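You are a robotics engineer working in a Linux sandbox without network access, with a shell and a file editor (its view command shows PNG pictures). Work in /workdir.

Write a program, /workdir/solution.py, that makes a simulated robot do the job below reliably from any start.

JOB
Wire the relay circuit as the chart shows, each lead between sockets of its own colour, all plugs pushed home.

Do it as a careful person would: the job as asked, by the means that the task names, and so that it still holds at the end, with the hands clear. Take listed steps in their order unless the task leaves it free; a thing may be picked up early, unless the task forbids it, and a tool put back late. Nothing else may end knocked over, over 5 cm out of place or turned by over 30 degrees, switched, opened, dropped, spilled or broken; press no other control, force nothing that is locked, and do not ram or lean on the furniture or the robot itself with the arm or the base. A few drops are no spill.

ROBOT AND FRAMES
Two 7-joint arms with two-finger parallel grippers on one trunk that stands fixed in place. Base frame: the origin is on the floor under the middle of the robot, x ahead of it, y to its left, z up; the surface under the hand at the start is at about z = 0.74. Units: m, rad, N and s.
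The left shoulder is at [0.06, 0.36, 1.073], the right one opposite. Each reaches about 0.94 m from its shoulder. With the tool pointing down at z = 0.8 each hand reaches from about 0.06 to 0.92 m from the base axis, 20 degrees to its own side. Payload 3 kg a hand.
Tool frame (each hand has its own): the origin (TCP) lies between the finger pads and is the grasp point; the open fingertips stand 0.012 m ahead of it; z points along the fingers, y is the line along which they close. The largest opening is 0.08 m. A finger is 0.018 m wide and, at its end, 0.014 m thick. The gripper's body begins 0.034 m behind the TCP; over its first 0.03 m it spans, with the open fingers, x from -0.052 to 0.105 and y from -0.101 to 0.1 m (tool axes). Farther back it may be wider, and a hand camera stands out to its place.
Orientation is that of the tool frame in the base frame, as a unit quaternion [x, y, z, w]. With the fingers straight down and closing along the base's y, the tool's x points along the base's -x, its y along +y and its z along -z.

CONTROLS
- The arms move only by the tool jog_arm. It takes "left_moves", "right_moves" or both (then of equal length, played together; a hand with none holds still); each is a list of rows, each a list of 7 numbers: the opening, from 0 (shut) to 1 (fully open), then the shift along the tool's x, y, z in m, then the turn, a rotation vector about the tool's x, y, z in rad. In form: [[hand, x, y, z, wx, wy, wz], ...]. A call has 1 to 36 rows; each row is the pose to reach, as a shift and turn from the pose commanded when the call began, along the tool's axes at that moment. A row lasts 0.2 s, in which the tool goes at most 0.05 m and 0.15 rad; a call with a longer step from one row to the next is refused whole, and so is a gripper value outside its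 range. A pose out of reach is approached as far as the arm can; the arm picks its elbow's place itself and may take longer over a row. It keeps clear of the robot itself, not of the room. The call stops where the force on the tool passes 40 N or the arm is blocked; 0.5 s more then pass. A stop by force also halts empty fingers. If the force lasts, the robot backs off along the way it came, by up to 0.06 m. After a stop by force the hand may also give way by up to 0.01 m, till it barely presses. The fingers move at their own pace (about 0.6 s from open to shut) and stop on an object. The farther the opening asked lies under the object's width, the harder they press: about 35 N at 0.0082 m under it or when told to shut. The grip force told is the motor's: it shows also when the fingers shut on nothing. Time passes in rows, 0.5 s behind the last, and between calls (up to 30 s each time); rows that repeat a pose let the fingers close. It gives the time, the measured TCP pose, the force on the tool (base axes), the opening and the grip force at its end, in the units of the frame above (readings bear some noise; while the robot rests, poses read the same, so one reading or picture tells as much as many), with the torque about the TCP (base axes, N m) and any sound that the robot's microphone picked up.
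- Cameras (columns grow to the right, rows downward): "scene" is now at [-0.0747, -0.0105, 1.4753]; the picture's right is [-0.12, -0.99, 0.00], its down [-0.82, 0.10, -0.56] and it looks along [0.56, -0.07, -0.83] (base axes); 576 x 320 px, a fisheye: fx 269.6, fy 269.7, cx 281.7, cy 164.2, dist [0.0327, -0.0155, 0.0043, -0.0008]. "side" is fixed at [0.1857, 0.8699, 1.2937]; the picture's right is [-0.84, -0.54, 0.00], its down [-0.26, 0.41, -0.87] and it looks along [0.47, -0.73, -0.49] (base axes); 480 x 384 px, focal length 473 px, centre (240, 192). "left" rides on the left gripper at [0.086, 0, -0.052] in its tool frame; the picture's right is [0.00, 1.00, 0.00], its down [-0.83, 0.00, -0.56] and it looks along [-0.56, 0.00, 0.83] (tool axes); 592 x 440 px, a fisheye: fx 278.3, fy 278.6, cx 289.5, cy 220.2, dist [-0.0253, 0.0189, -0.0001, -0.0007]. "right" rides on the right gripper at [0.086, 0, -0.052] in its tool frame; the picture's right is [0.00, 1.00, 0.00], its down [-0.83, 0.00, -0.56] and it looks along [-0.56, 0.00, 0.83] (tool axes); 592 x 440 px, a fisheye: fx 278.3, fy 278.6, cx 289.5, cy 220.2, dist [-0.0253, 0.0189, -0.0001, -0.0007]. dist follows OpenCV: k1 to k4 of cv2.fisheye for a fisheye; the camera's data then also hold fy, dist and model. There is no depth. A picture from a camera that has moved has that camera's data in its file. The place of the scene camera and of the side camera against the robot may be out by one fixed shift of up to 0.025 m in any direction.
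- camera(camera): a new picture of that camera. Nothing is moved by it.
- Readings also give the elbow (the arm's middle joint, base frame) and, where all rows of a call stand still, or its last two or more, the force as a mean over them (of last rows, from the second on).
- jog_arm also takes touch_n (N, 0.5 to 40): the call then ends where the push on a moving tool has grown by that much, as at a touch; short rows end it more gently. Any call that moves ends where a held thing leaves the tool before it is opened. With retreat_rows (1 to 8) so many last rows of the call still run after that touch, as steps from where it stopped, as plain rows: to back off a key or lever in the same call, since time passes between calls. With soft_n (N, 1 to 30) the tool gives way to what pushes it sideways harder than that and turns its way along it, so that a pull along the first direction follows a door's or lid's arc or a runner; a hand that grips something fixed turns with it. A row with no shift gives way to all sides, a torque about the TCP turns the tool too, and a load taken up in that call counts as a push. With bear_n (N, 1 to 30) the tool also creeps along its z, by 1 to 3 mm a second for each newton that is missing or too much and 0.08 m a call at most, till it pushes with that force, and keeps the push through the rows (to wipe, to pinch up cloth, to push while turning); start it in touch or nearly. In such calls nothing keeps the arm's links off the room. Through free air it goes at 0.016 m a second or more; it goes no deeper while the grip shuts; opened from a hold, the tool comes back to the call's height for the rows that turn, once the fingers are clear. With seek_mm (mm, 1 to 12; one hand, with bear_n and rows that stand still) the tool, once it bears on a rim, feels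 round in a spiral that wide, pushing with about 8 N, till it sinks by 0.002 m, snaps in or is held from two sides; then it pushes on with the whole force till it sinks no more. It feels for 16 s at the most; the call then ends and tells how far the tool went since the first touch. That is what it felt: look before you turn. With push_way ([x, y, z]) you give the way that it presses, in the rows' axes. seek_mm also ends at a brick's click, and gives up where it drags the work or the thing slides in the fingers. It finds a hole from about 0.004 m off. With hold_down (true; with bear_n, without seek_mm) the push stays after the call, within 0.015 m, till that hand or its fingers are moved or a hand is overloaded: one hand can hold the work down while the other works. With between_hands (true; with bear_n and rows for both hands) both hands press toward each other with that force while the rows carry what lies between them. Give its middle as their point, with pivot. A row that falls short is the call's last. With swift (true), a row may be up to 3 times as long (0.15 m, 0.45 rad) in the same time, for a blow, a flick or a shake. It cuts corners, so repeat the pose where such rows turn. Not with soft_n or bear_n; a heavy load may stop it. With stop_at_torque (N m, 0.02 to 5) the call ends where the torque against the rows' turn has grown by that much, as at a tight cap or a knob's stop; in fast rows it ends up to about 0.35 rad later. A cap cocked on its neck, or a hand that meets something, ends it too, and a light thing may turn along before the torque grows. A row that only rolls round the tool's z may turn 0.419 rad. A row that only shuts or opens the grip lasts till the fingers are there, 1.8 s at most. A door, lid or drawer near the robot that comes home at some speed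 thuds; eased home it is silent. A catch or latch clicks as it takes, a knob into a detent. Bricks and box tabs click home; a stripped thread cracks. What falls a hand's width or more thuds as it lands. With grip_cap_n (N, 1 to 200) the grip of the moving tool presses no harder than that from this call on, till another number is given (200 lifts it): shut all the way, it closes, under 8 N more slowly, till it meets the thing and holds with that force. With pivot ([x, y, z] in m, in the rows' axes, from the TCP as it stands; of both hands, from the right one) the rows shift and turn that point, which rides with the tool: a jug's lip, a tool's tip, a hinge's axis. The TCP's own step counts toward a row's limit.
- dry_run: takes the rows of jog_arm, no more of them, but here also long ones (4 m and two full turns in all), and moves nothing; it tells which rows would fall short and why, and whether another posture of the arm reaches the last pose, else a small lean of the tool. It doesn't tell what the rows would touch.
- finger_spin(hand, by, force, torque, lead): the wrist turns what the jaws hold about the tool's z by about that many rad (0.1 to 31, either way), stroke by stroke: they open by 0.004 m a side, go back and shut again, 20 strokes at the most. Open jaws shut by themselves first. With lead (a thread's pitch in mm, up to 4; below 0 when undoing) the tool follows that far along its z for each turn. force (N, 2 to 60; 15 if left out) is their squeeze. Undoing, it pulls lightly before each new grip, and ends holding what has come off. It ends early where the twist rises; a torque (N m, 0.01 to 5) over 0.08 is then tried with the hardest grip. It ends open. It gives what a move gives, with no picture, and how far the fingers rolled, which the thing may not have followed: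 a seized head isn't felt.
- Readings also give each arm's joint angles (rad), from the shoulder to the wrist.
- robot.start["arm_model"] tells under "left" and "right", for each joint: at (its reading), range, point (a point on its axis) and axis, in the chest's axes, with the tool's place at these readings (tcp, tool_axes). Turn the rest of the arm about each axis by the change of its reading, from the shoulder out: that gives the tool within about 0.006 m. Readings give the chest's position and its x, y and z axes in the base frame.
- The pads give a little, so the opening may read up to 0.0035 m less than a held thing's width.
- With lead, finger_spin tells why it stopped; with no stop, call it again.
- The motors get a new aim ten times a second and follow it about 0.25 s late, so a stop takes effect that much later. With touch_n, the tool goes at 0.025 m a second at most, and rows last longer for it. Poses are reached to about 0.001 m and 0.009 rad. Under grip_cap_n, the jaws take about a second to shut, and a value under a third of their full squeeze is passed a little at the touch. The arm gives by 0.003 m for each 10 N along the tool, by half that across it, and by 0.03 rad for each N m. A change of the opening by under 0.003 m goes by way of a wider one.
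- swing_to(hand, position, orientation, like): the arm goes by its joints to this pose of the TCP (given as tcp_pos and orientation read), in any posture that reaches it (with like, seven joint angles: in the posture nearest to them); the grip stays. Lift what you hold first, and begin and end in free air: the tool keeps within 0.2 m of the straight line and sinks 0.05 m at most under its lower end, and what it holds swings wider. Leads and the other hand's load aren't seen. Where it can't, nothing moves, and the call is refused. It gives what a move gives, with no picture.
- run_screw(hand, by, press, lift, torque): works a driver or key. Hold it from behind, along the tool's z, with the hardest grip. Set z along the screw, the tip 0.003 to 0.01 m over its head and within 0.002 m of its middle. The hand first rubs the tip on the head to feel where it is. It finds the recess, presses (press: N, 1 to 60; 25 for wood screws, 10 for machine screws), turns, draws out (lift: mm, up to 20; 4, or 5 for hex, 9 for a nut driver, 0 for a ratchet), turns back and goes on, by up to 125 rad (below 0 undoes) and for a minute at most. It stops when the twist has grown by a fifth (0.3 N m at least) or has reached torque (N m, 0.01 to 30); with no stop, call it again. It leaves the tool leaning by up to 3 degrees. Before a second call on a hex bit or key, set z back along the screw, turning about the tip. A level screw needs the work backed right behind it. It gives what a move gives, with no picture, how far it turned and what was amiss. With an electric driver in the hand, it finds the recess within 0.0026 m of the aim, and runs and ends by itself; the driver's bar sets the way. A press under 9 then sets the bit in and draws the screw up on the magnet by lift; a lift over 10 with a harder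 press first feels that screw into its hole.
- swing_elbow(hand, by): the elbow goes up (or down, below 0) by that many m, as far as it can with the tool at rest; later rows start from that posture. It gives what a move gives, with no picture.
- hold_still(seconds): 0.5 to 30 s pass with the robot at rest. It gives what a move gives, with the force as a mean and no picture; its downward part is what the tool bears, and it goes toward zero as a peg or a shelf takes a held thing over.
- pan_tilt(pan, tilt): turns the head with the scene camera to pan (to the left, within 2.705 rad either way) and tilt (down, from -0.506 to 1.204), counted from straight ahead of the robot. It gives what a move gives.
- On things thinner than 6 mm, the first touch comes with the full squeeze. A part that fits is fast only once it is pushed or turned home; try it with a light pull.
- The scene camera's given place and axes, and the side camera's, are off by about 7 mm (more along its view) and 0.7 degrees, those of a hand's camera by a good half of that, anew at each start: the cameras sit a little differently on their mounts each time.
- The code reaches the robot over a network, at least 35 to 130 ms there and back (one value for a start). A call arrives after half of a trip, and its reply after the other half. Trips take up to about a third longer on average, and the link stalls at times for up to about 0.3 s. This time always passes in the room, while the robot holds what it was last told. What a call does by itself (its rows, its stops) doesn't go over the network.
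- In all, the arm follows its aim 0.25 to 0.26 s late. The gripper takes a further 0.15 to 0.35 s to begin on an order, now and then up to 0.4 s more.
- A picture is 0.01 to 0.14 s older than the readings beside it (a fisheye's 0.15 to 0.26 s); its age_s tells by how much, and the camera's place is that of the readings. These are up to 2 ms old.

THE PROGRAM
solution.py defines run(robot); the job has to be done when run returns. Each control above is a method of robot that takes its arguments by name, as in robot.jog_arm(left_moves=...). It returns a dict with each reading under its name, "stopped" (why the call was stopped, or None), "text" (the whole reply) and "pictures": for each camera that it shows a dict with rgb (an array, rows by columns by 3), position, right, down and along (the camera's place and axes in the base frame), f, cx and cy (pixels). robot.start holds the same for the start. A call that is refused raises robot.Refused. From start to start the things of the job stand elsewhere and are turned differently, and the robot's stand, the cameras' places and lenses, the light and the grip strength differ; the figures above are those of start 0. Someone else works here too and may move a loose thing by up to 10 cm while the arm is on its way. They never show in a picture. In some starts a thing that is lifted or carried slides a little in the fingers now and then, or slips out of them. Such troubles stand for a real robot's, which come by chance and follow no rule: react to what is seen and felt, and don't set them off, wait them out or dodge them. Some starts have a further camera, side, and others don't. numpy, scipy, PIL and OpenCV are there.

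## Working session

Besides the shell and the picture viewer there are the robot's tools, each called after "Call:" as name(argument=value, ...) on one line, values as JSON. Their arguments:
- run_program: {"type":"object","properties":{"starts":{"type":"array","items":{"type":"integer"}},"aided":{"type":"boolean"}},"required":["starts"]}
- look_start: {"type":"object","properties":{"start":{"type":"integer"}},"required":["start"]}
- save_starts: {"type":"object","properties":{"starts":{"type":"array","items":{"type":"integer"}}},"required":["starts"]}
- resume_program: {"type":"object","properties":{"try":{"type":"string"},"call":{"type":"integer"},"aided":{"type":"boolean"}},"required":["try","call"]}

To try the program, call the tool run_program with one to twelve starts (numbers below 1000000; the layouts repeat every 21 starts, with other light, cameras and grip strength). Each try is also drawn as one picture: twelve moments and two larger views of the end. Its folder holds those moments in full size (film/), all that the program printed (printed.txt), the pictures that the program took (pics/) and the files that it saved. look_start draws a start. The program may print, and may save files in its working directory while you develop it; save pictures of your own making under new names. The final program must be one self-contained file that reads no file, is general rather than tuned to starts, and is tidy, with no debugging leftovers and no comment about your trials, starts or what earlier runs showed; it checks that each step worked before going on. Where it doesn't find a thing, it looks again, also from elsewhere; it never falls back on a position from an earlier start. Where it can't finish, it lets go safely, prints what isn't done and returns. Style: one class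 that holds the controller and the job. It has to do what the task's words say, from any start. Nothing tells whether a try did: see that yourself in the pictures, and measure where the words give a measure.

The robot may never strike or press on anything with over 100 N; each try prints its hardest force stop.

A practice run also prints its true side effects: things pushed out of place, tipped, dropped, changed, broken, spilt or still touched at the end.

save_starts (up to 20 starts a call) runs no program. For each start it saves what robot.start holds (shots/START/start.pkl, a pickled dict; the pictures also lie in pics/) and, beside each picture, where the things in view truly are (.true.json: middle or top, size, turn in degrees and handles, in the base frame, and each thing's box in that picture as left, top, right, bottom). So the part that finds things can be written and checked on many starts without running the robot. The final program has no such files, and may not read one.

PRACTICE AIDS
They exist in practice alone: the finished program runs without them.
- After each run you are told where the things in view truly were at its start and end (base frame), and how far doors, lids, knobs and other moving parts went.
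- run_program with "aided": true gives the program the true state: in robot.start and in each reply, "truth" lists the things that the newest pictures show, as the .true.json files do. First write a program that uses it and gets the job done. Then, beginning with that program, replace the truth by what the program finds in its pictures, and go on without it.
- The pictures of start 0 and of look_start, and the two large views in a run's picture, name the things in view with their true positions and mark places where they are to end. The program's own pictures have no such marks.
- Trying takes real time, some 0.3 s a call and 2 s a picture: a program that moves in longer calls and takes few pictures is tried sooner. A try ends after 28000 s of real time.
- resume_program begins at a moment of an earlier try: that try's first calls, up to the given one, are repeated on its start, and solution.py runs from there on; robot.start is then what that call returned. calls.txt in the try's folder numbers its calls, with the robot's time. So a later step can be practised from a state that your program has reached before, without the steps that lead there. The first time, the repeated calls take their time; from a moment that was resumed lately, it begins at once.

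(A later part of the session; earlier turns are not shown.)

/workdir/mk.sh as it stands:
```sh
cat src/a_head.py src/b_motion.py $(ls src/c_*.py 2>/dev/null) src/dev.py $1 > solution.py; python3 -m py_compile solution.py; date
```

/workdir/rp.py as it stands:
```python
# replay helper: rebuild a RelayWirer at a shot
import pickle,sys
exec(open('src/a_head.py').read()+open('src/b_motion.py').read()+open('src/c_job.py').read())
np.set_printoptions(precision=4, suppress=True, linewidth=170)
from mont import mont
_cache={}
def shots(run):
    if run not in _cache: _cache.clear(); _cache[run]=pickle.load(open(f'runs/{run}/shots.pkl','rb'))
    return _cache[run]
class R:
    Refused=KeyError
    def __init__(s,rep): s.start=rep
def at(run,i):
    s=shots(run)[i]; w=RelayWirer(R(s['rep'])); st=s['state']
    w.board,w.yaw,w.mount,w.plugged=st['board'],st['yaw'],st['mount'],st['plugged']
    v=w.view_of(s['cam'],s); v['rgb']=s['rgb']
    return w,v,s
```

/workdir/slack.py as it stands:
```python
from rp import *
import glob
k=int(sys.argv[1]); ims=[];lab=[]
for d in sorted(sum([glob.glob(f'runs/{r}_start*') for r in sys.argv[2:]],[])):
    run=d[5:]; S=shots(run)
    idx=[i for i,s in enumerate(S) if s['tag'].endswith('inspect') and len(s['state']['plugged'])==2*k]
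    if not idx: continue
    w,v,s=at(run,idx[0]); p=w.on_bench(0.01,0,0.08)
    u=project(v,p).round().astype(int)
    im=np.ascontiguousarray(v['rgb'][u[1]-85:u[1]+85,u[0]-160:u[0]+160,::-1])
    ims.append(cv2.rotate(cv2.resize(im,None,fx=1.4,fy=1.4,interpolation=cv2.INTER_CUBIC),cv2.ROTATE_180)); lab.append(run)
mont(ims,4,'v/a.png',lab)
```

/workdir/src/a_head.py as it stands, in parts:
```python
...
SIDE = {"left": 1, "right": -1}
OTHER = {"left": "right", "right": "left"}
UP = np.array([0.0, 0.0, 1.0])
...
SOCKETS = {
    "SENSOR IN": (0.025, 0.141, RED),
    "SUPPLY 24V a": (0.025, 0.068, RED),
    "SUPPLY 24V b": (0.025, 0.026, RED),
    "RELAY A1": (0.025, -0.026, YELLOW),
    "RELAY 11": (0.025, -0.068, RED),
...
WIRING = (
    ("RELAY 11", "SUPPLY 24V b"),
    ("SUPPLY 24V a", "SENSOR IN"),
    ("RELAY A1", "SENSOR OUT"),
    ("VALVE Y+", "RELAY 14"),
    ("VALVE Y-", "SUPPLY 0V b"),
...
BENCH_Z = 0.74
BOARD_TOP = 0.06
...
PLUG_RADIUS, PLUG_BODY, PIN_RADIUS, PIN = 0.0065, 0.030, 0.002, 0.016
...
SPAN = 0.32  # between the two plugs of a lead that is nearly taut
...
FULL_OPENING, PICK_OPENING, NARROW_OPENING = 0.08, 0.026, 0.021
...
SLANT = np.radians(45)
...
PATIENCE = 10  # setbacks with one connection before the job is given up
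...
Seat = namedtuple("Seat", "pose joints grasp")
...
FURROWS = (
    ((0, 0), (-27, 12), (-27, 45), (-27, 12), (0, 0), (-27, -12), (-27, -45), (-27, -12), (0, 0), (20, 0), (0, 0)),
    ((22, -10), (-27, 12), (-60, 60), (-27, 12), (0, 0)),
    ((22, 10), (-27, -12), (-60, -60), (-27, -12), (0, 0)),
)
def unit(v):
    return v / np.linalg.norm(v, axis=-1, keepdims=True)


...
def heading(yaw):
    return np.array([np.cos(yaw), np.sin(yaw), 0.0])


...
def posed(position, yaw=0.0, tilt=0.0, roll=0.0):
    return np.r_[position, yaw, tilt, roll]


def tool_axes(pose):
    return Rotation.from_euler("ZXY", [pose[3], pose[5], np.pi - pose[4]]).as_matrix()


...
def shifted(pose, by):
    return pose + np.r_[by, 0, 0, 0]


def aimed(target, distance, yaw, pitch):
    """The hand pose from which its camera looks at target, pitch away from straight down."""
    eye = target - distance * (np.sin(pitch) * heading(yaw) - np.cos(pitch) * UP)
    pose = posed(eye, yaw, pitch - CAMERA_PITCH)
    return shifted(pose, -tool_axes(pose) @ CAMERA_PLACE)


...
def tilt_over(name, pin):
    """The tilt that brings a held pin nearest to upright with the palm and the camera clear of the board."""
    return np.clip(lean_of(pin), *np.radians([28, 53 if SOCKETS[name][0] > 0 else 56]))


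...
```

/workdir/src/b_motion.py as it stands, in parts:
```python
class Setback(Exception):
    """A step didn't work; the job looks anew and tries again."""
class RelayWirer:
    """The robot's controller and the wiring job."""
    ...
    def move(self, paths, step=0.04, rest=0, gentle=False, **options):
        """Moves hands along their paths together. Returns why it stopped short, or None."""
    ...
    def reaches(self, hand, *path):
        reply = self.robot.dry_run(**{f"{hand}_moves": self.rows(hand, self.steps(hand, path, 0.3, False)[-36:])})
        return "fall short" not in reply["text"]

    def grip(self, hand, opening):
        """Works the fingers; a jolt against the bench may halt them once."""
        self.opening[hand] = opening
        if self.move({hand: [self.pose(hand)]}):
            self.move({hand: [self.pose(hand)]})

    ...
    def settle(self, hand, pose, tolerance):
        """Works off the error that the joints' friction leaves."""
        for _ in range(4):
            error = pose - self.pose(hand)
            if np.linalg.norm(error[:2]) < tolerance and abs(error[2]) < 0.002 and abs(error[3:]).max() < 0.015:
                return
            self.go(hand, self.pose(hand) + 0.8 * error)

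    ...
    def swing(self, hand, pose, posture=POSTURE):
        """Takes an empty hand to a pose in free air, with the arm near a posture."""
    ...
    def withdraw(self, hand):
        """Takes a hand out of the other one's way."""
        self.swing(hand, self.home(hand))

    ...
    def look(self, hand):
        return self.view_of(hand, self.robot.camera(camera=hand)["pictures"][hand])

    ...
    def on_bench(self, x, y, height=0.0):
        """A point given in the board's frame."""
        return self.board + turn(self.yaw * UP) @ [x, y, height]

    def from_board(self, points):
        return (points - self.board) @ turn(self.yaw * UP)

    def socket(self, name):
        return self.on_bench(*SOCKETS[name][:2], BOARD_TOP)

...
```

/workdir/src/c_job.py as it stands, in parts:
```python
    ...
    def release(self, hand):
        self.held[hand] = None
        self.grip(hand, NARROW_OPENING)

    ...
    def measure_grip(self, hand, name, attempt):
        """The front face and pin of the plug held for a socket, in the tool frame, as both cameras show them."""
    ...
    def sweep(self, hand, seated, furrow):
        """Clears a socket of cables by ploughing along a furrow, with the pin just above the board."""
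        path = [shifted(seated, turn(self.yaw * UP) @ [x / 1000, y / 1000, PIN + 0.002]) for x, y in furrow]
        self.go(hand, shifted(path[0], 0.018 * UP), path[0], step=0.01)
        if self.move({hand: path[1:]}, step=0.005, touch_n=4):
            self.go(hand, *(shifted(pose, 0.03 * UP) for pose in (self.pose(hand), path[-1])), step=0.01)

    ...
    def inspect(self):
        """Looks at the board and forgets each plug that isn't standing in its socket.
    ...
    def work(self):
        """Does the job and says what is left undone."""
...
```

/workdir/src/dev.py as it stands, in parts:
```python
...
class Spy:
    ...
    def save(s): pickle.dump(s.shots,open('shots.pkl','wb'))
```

View /workdir/v/b.png

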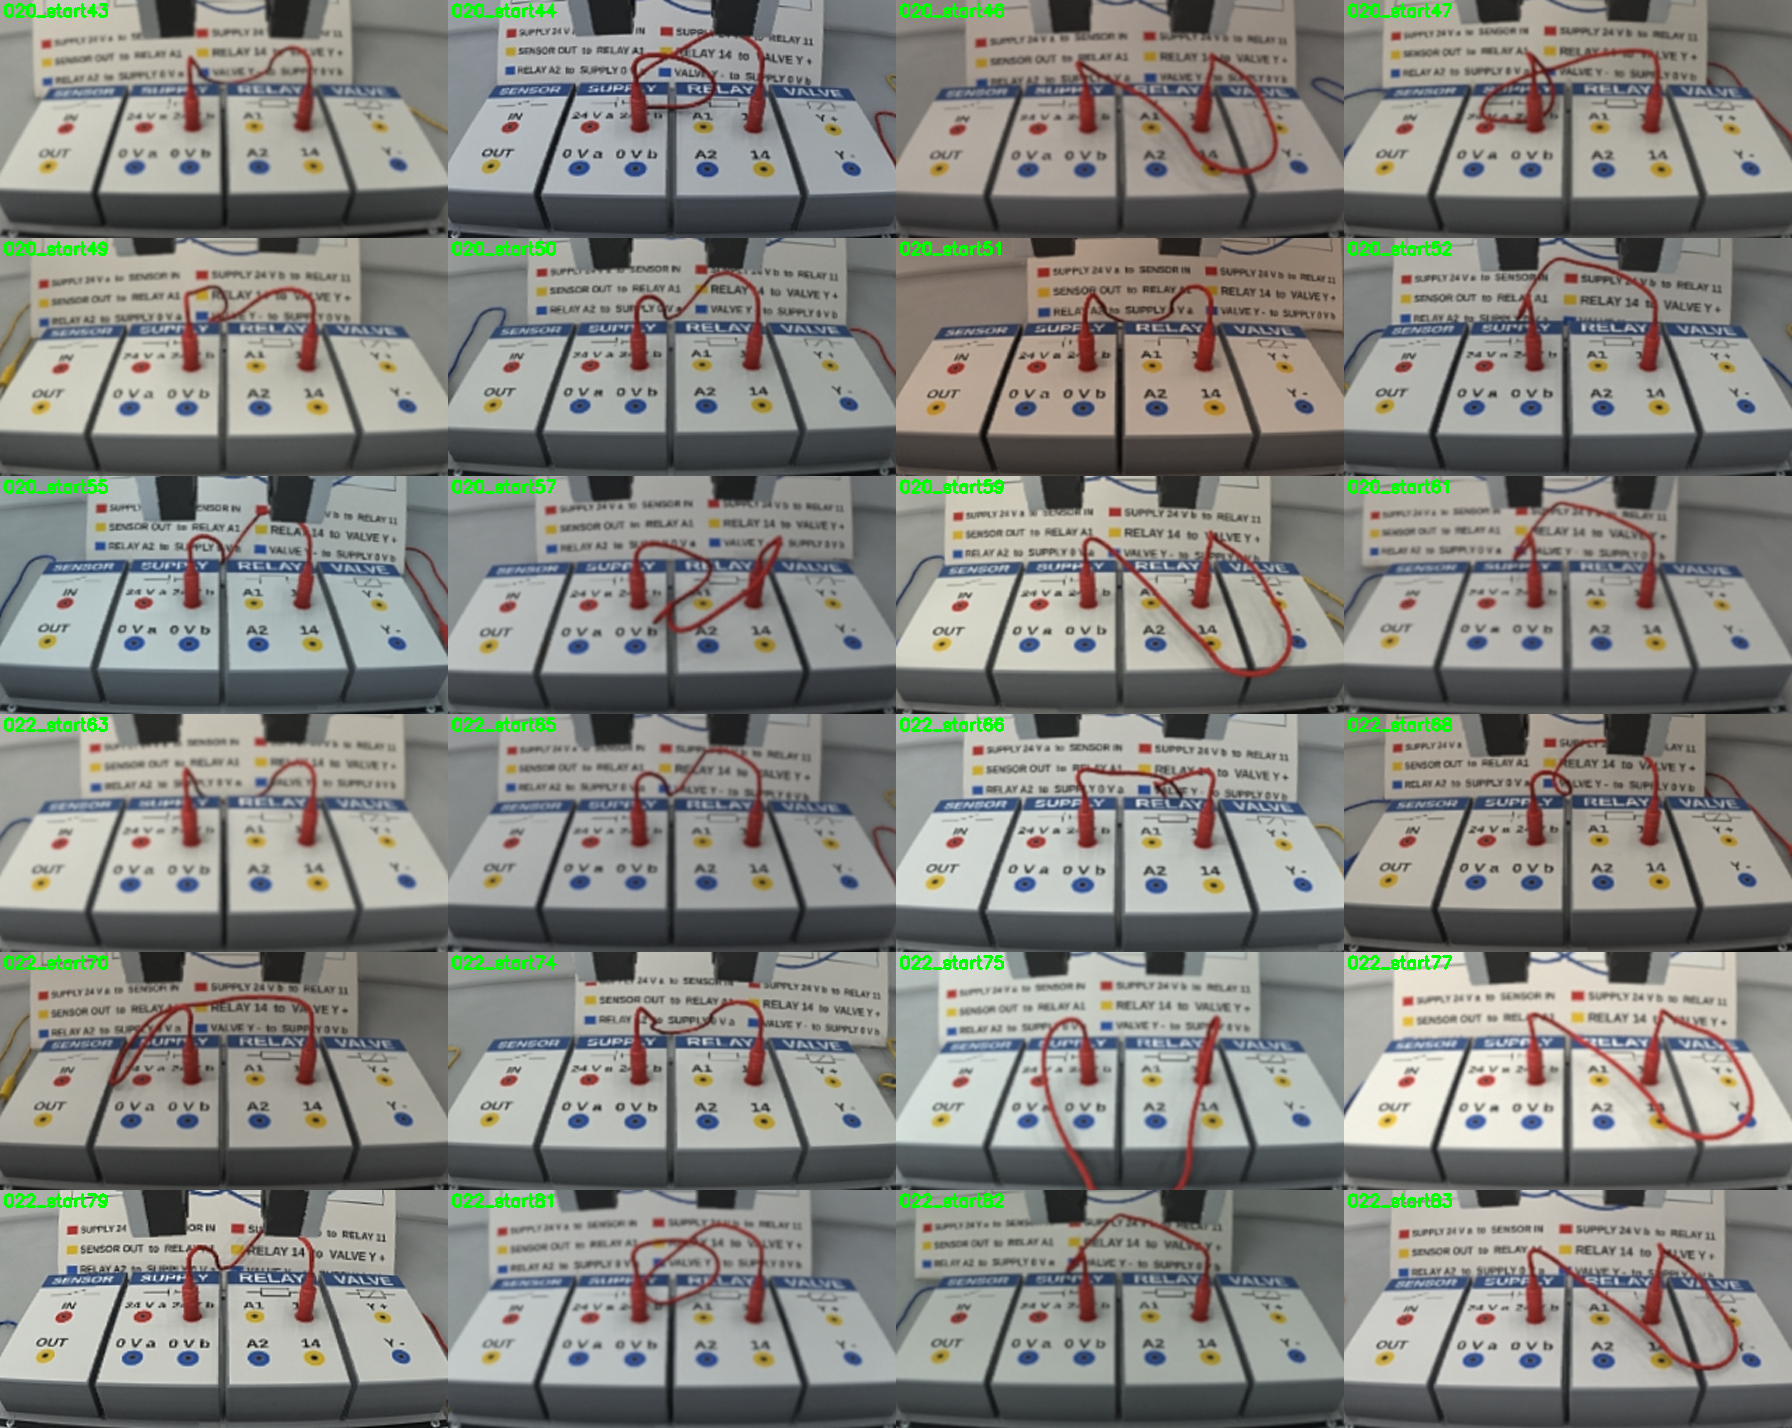

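View /workdir/v/a.png

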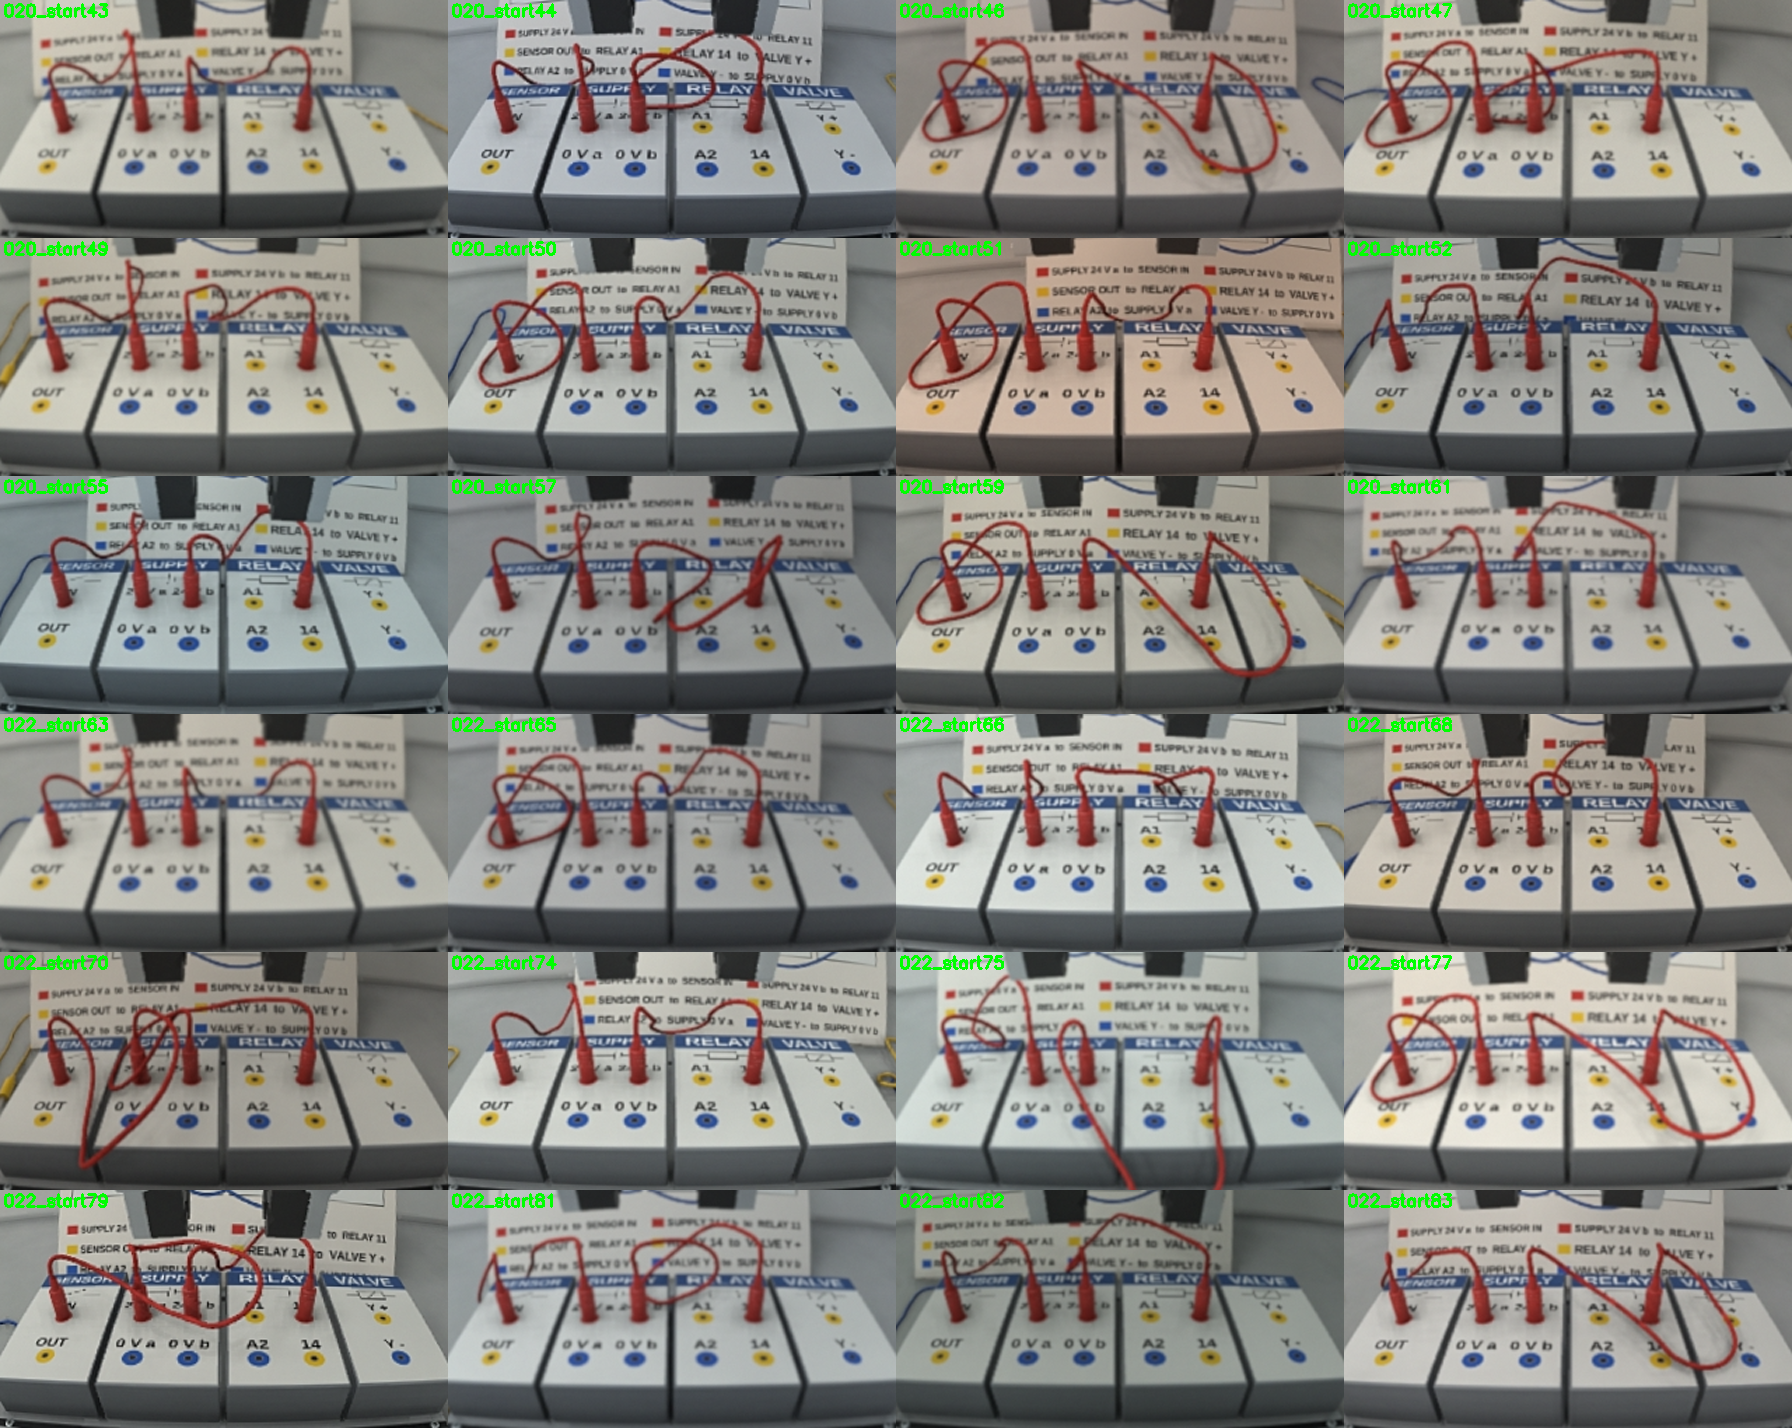

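```bash
cd /workdir && python3 slack.py 1 016 017 019; for s in runs/020_start* runs/022_start*; do n=${s##*start}; echo "$n L$((n%21)) $(awk '/^CONNECTED/{exit} /^BEND/{printf "B%s ",$2} /\] grip /{ } /\] swivel/{printf "sw "} /^FIT/{printf "F%.0f ",$(NF-1)} /^RELAY 11 to/{printf "X "} /\] let_go/{printf "lg%s ",substr($6,1,1)} /\] pick .* op1[0-9]|\] pick .* op[0-9]\./{printf "p%s(%s%s) ",substr($6,1,1),$7,$8}' $s/log.txt)"; done
```

```text
43 L1 pL([0.5327,0.2333,) B1 lgL pR([0.5376,-0.2206,) B1 lgR pR([0.3886,-0.1515,) F45 pR([0.4382,-0.0097,) F44 
44 L2 pL([0.5087,0.2247,) B1 lgL pL([0.4765,0.1127,) B1 lgL pL([0.6388,0.4632,) B1 lgL pR([0.3759,-0.1571,) F40 pR([0.4211,-0.0027,) F46 
46 L4 pL([0.4685,0.1002,) B1 lgL pR([0.5102,-0.225,) B1 lgR pR([0.3894,-0.1975,) F42 pL([0.4598,-0.0615,) F34 
47 L5 pL([0.4816,0.3675,) pL([0.4829,0.3661,) B1 lgL pR([0.3879,-0.1926,) F41 pR([0.4213,-0.0076,) F50 F50 F49 X lgR pR([0.3904,-0.1017,) F45 
49 L7 pL([0.4836,0.1417,) B-1 lgL pR([0.4657,-0.2264,) B1 lgR X pL([0.3899,-0.0676,) pL([0.3884,-0.0661,) B1 X pL([0.3833,-0.0537,) B1 lgL pR([0.3817,-0.2156,) B1 lgR pR([0.384,-0.1965,) F45 pR([0.5402,-0.0495,) lgR pR([0.4514,-0.0915,) F51 
50 L8 pL([0.5145,0.2574,) B1 lgL pR([0.3899,-0.1966,) F44 pR([0.4073,-0.0356,) F53 
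51 L9 pL([0.5227,0.0433,) B1 lgL pR([0.5161,-0.2968,) B1 lgR pR([0.3884,-0.2481,) F42 pR([0.4374,-0.1096,) F44 
52 L10 pR([0.4707,-0.231,) B1 lgR pR([0.3929,-0.2528,) F44 pR([0.4534,-0.1034,) F44 
55 L13 pL([0.4729,0.2542,) B1 lgL pR([0.3887,-0.1997,) F42 pR([0.4194,-0.0211,) F50 
57 L15 pL([0.462,0.2361,) B1 lgL pR([0.5282,-0.1062,) B1 lgR pR([0.3755,-0.0949,) F46 pR([0.5091,-0.0196,) lgR pR([0.4349,0.0006,) F45 
59 L17 pR([0.5359,-0.3399,) B1 lgR pR([0.3799,-0.2465,) F42 pR([0.4407,-0.121,) F45 
61 L19 pR([0.5599,-0.1967,) B1 lgR pR([0.4423,-0.2003,) F50 pL([0.4948,-0.0452,) F69 F70 F72 X lgL pR([0.4388,-0.0959,) F45 
63 L0 pL([0.5767,0.4789,) B1 lgL pR([0.3917,-0.0981,) F40 pL([0.4314,0.0656,) F46 
65 L2 pL([0.5095,0.224,) B1 lgL pL([0.4786,0.1143,) B1 lgL pL([0.641,0.4602,) B1 lgL pR([0.3869,-0.153,) F40 pL([0.4165,0.0286,) F49 
66 L3 pL([0.5294,0.1465,) B1 lgL pR([0.5631,-0.1216,) B1 lgR pR([0.4412,-0.1459,) F45 pR([0.5504,-0.083,) lgR pR([0.5103,-0.0484,) F56 
68 L5 pL([0.4814,0.3664,) pL([0.4823,0.367,) B1 lgL pR([0.3883,-0.1959,) F40 pR([0.4183,-0.0258,) F48 
70 L7 pL([0.4803,0.1406,) B-1 lgL pR([0.4614,-0.2262,) B1 lgR X pL([0.4062,-0.0444,) B-1 lgL pL([0.5249,0.4073,) B-1 lgL pR([0.3788,-0.2086,) F45 pR([0.4313,-0.0274,) F56 F56 F57 X lgR pR([0.3927,-0.0952,) F46 
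74 L11 pL([0.4956,0.0848,) B1 lgL pR([0.4895,-0.242,) B1 lgR pR([0.3932,-0.2505,) F42 pR([0.4579,-0.1006,) F44 
75 L12 pR([0.5143,-0.0891,) B1 lgR pR([0.3982,-0.0832,) F51 pL([0.4317,-0.0249,) F44 
77 L14 pL([0.5963,0.2387,) B1 lgL pR([0.5692,-0.1304,) B1 lgR pR([0.4857,-0.1446,) F43 pL([0.5592,0.0062,) lgL pL([0.4849,-0.0523,) F45 
79 L16 pL([0.6299,0.4568,) B1 lgL pR([0.3906,-0.1012,) F41 pL([0.4173,0.0848,) F49 
81 L18 pL([0.5456,0.1236,) X pL([0.556,0.1219,) B1 lgL pR([0.5274,-0.2259,) B1 lgR pL([0.4296,0.0627,) B1 lgL pR([0.525,-0.1157,) B1 lgR pR([0.4418,-0.1469,) F40 pL([0.4894,0.0319,) F44 
82 L19 pR([0.5593,-0.1942,) B1 lgR pR([0.4536,-0.199,) F47 F51 F47 X lgR pL([0.5708,-0.0572,) B-1 lgL pR([0.3781,-0.1433,) X pR([0.3729,-0.1619,) B1 lgR X X pR([0.4396,-0.2204,) B1 lgR pR([0.4436,-0.2028,) F46 pL([0.5007,-0.0302,) F46 
83 L20 pL([0.4886,0.2049,) B-1 lgL pR([0.4805,-0.166,) X pR([0.4754,-0.1616,) B1 lgR pR([0.387,-0.2004,) F43 pL([0.4518,-0.0611,) F47 
```

View /workdir/v/a.png

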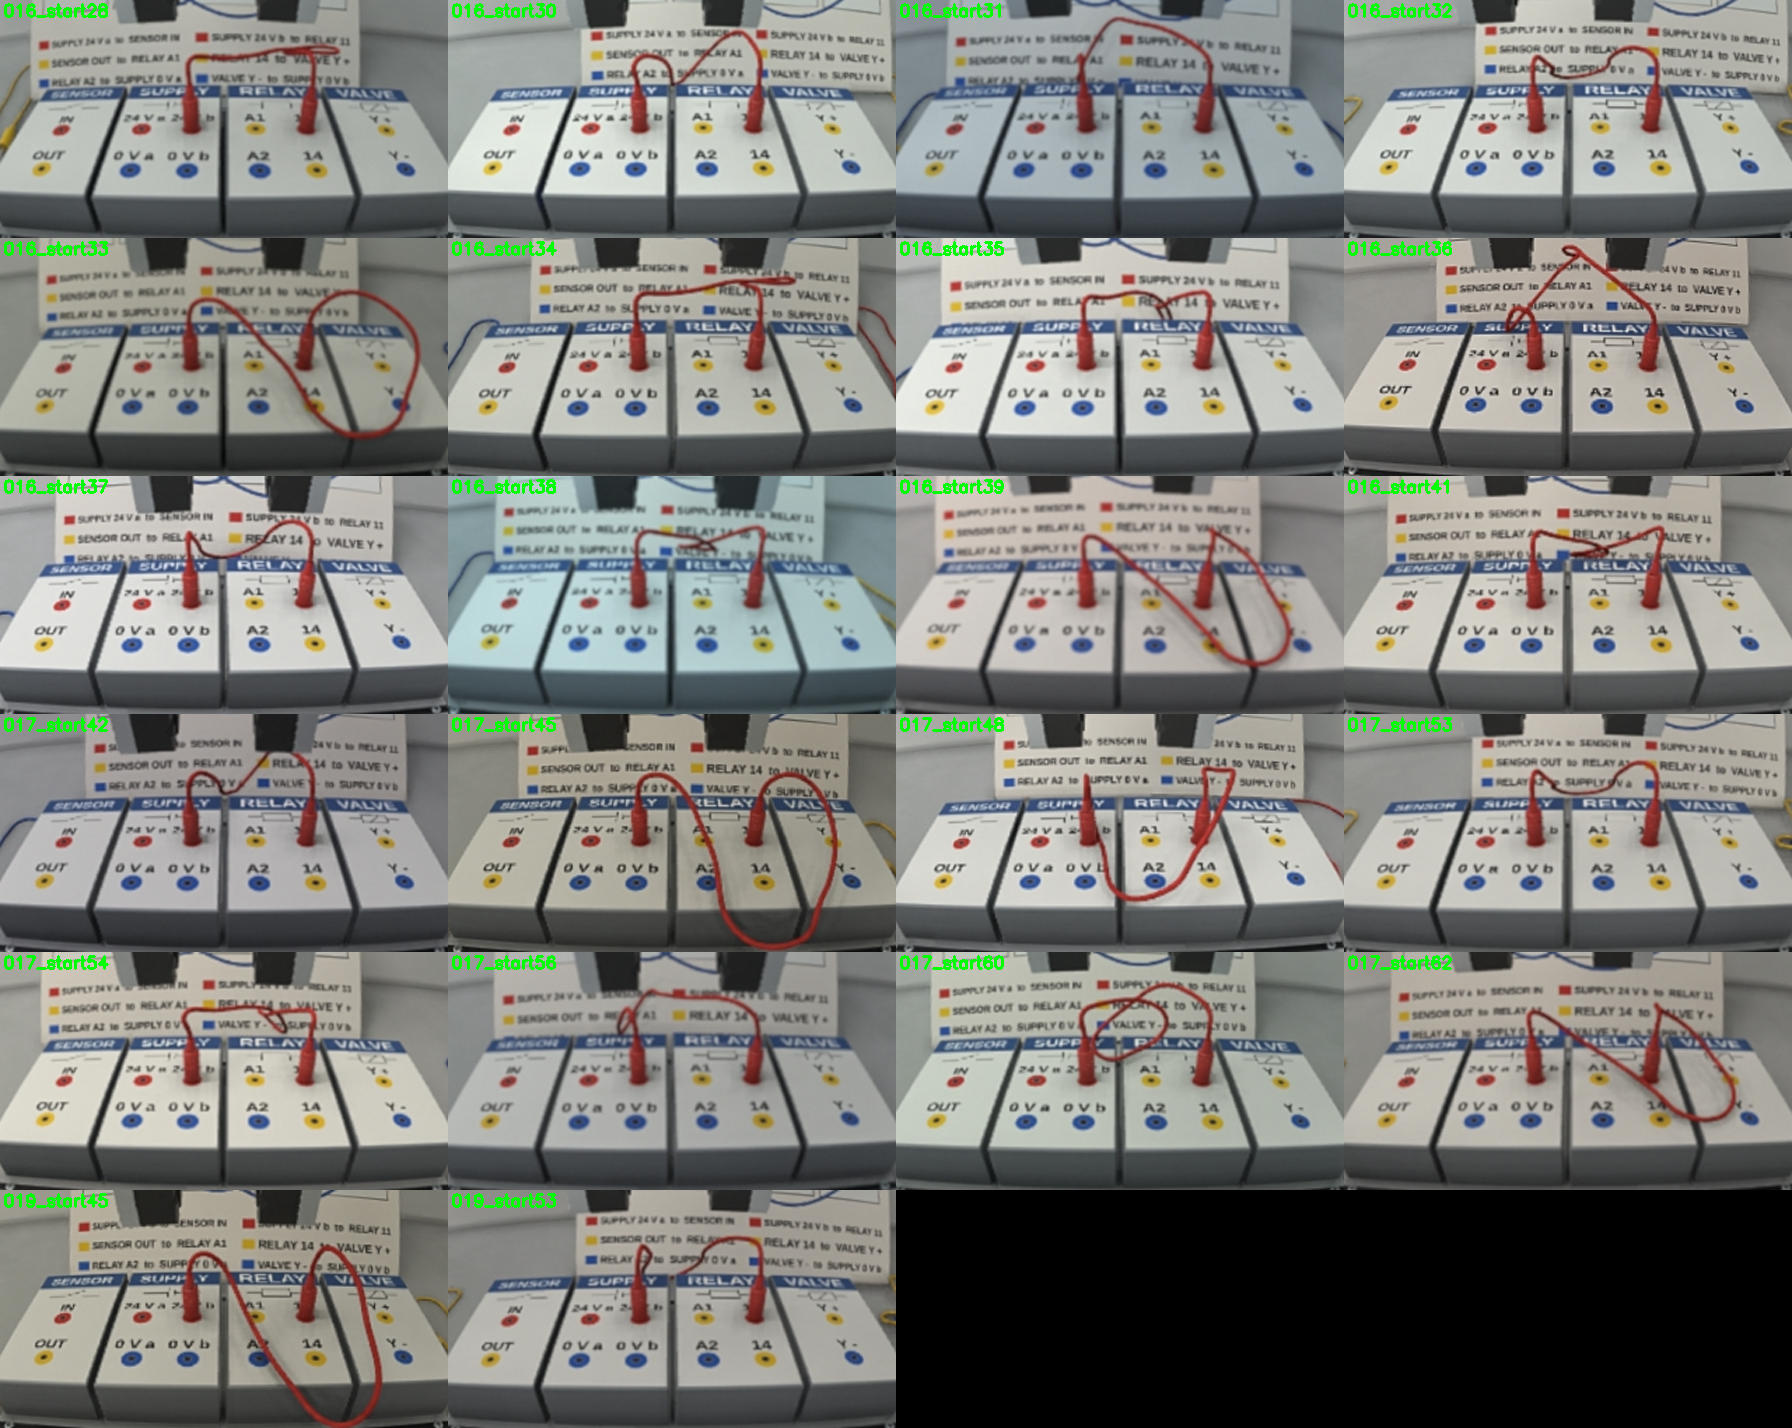

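```bash
cd /workdir && cat > e12.py <<'E'
def run(robot):
    import builtins
    log=open('log.txt','w'); real=builtins.print
    def both(*a,**k):
        real(*a,**k,file=log); log.flush()
        if a and not str(a[0]).startswith(('   ','FIT','DEPTH','CONN','DRAPE','BEND','VAR')): real(*[str(x)[:700] for x in a])
    globals()['print']=both
    class W(RelayWirer):
        variant=0; film=False
        def push_home(s,hand,seated):
            r=RelayWirer.push_home(s,hand,seated); print('DEPTH',(s.pose(hand)-seated)[:3],s.readings.get('heard')); return r
        def seated_pose(s,name,front,pin):
            pose = posed(s.socket(name) - PIN * UP, s.yaw+{3:0.6,4:-0.6}.get(s.variant,0), tilt_over(name, pin))
            return shifted(pose, -tool_axes(pose) @ (front + PIN * pin))
        def draping_path(s, hand, seated, anchor):
            side, (x, y), goal = SIDE[hand], SOCKETS[anchor][:2], s.from_board(seated[:3])[1]
            def taut(*way):
                return np.array([x, y, BOARD_TOP + 0.025]) + SPAN * unit(np.array(way))
            for far in (0.12, 0.09, 0.06):
                places = (taut(-0.06, (goal - y) / 3, 0.3), taut(far - x, 0.03 * side, 0.28), (far, (y + goal) / 2 + 0.02 * side, 0.20))
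                last=0.10
                if s.variant==1:
                    places=(taut(-0.06,0.12,0.28), taut(far-x,0.2,0.2), (far,goal+0.14,0.17),(far,goal,0.165)); last=0.07
                if s.variant==2:
                    places=(taut(-0.06,0,0.3), taut(far-x,-0.08,0.28), (far,y-0.04,0.17),(far,goal,0.165)); last=0.07
                if s.variant==5:
                    places=(places[0],places[1],(far,(y+goal)/2,0.165),(far,goal,0.165)); last=0.07
                path = [posed(s.on_bench(*place), s.yaw, seated[4]) for place in places]
                if s.reaches(hand, *(shifted(pose, 0.015 * heading(s.yaw)) for pose in path)):
                    print('VAR far',far)
                    return path + [shifted(seated, last * UP)]
            print('VAR none')
            return []
        def go(s,hand,*a,**k):
            RelayWirer.go(s,hand,*a,**k)
            if s.film and sys._getframe(1).f_code.co_name=='descend': s.look(OTHER[hand])
        def descend(s,hand,seated,anchor):
            if s.film:
                h=OTHER[hand]; s.move({h:[aimed(s.on_bench(0.03,-0.02,0.13),0.40,s.yaw+SIDE[hand]*np.radians(95),np.radians(62))]})
            r=RelayWirer.descend(s,hand,seated,anchor)
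            if s.film: s.withdraw(OTHER[hand])
            return r
        def reseat(s,name,anchor):
            pose, joints, grasp = s.plugged[name]
            hand, back = grasp.hand, -0.05 * tool_axes(pose)[:, 2]
            s.withdraw(OTHER[hand])
            s.swing(hand, shifted(pose, 2 * back + 0.11 * UP), joints)
            s.opening[hand] = PICK_OPENING
            s.go(hand, shifted(pose, back))
            s.go(hand, pose, step=0.01)
            s.settle(hand, pose, 0.001)
            s.grip(hand, 0)
            s.held[hand] = grasp
            del s.plugged[name]
            s.go(hand, shifted(s.pose(hand), (PIN + 0.01) * UP), step=0.003)
            s.go(hand, shifted(s.pose(hand), 0.06 * UP))
            s.popped=False
            s.plug_in(hand,name,anchor,[])
        def plug_in(self, hand, name, anchor=None, path=None):
            here, station = self.pose(hand), self.station(name)
            if path is None: path = [posed(np.r_[here[:2], BENCH_Z + 0.12], here[3], -SLANT / 2), posed(station[:3], self.yaw)]
            for attempt, furrow in enumerate((None, *FURROWS)):
                self.go(hand, *path, station, step=0.03)
                seated = self.seated_pose(name, *self.measure_grip(hand, name, attempt))
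                if not self.descend(hand, seated, anchor):
                    path = []
                    continue
                if furrow:
                    self.sweep(hand, seated, furrow)
                if self.push_home(hand, seated):
                    break
                self.go(hand, shifted(self.pose(hand), 0.03 * UP), step=0.005)
                self.popped = False
                path = [shifted(seated, 0.08 * UP)]
            else:
                raise Setback(f"the plug didn't go home in {name}")
            self.plugged[name] = Seat(self.pose(hand), self.readings[f"{hand}_joint angles"], self.held[hand])
            self.release(hand)
            back = -0.05 * tool_axes(seated)[:, 2]
            self.go(hand, shifted(self.pose(hand), back), step=0.025)
            self.go(hand, shifted(self.pose(hand), back + 0.11 * UP), step=0.025)
    robot=Spy(robot); w=W(robot); robot.w=w
    globals().update(WIRING=WIRING[:1],PATIENCE=5)
    try:
        w.work()
        for v in (0,1,2,5,3,4):
            w.variant=v; w.film=v==0; print('VAR',v)
            w.reseat(*WIRING[0][::-1]); w.inspect(); robot.shots[-1]['tag']='var%d'%v
    except Exception:
        print(traceback.format_exc()[-300:])
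    print('real %.0f'%(time.time()-robot.t0))
    robot.save()
E
sh mk.sh e12.py
```

```text
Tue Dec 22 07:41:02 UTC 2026
```

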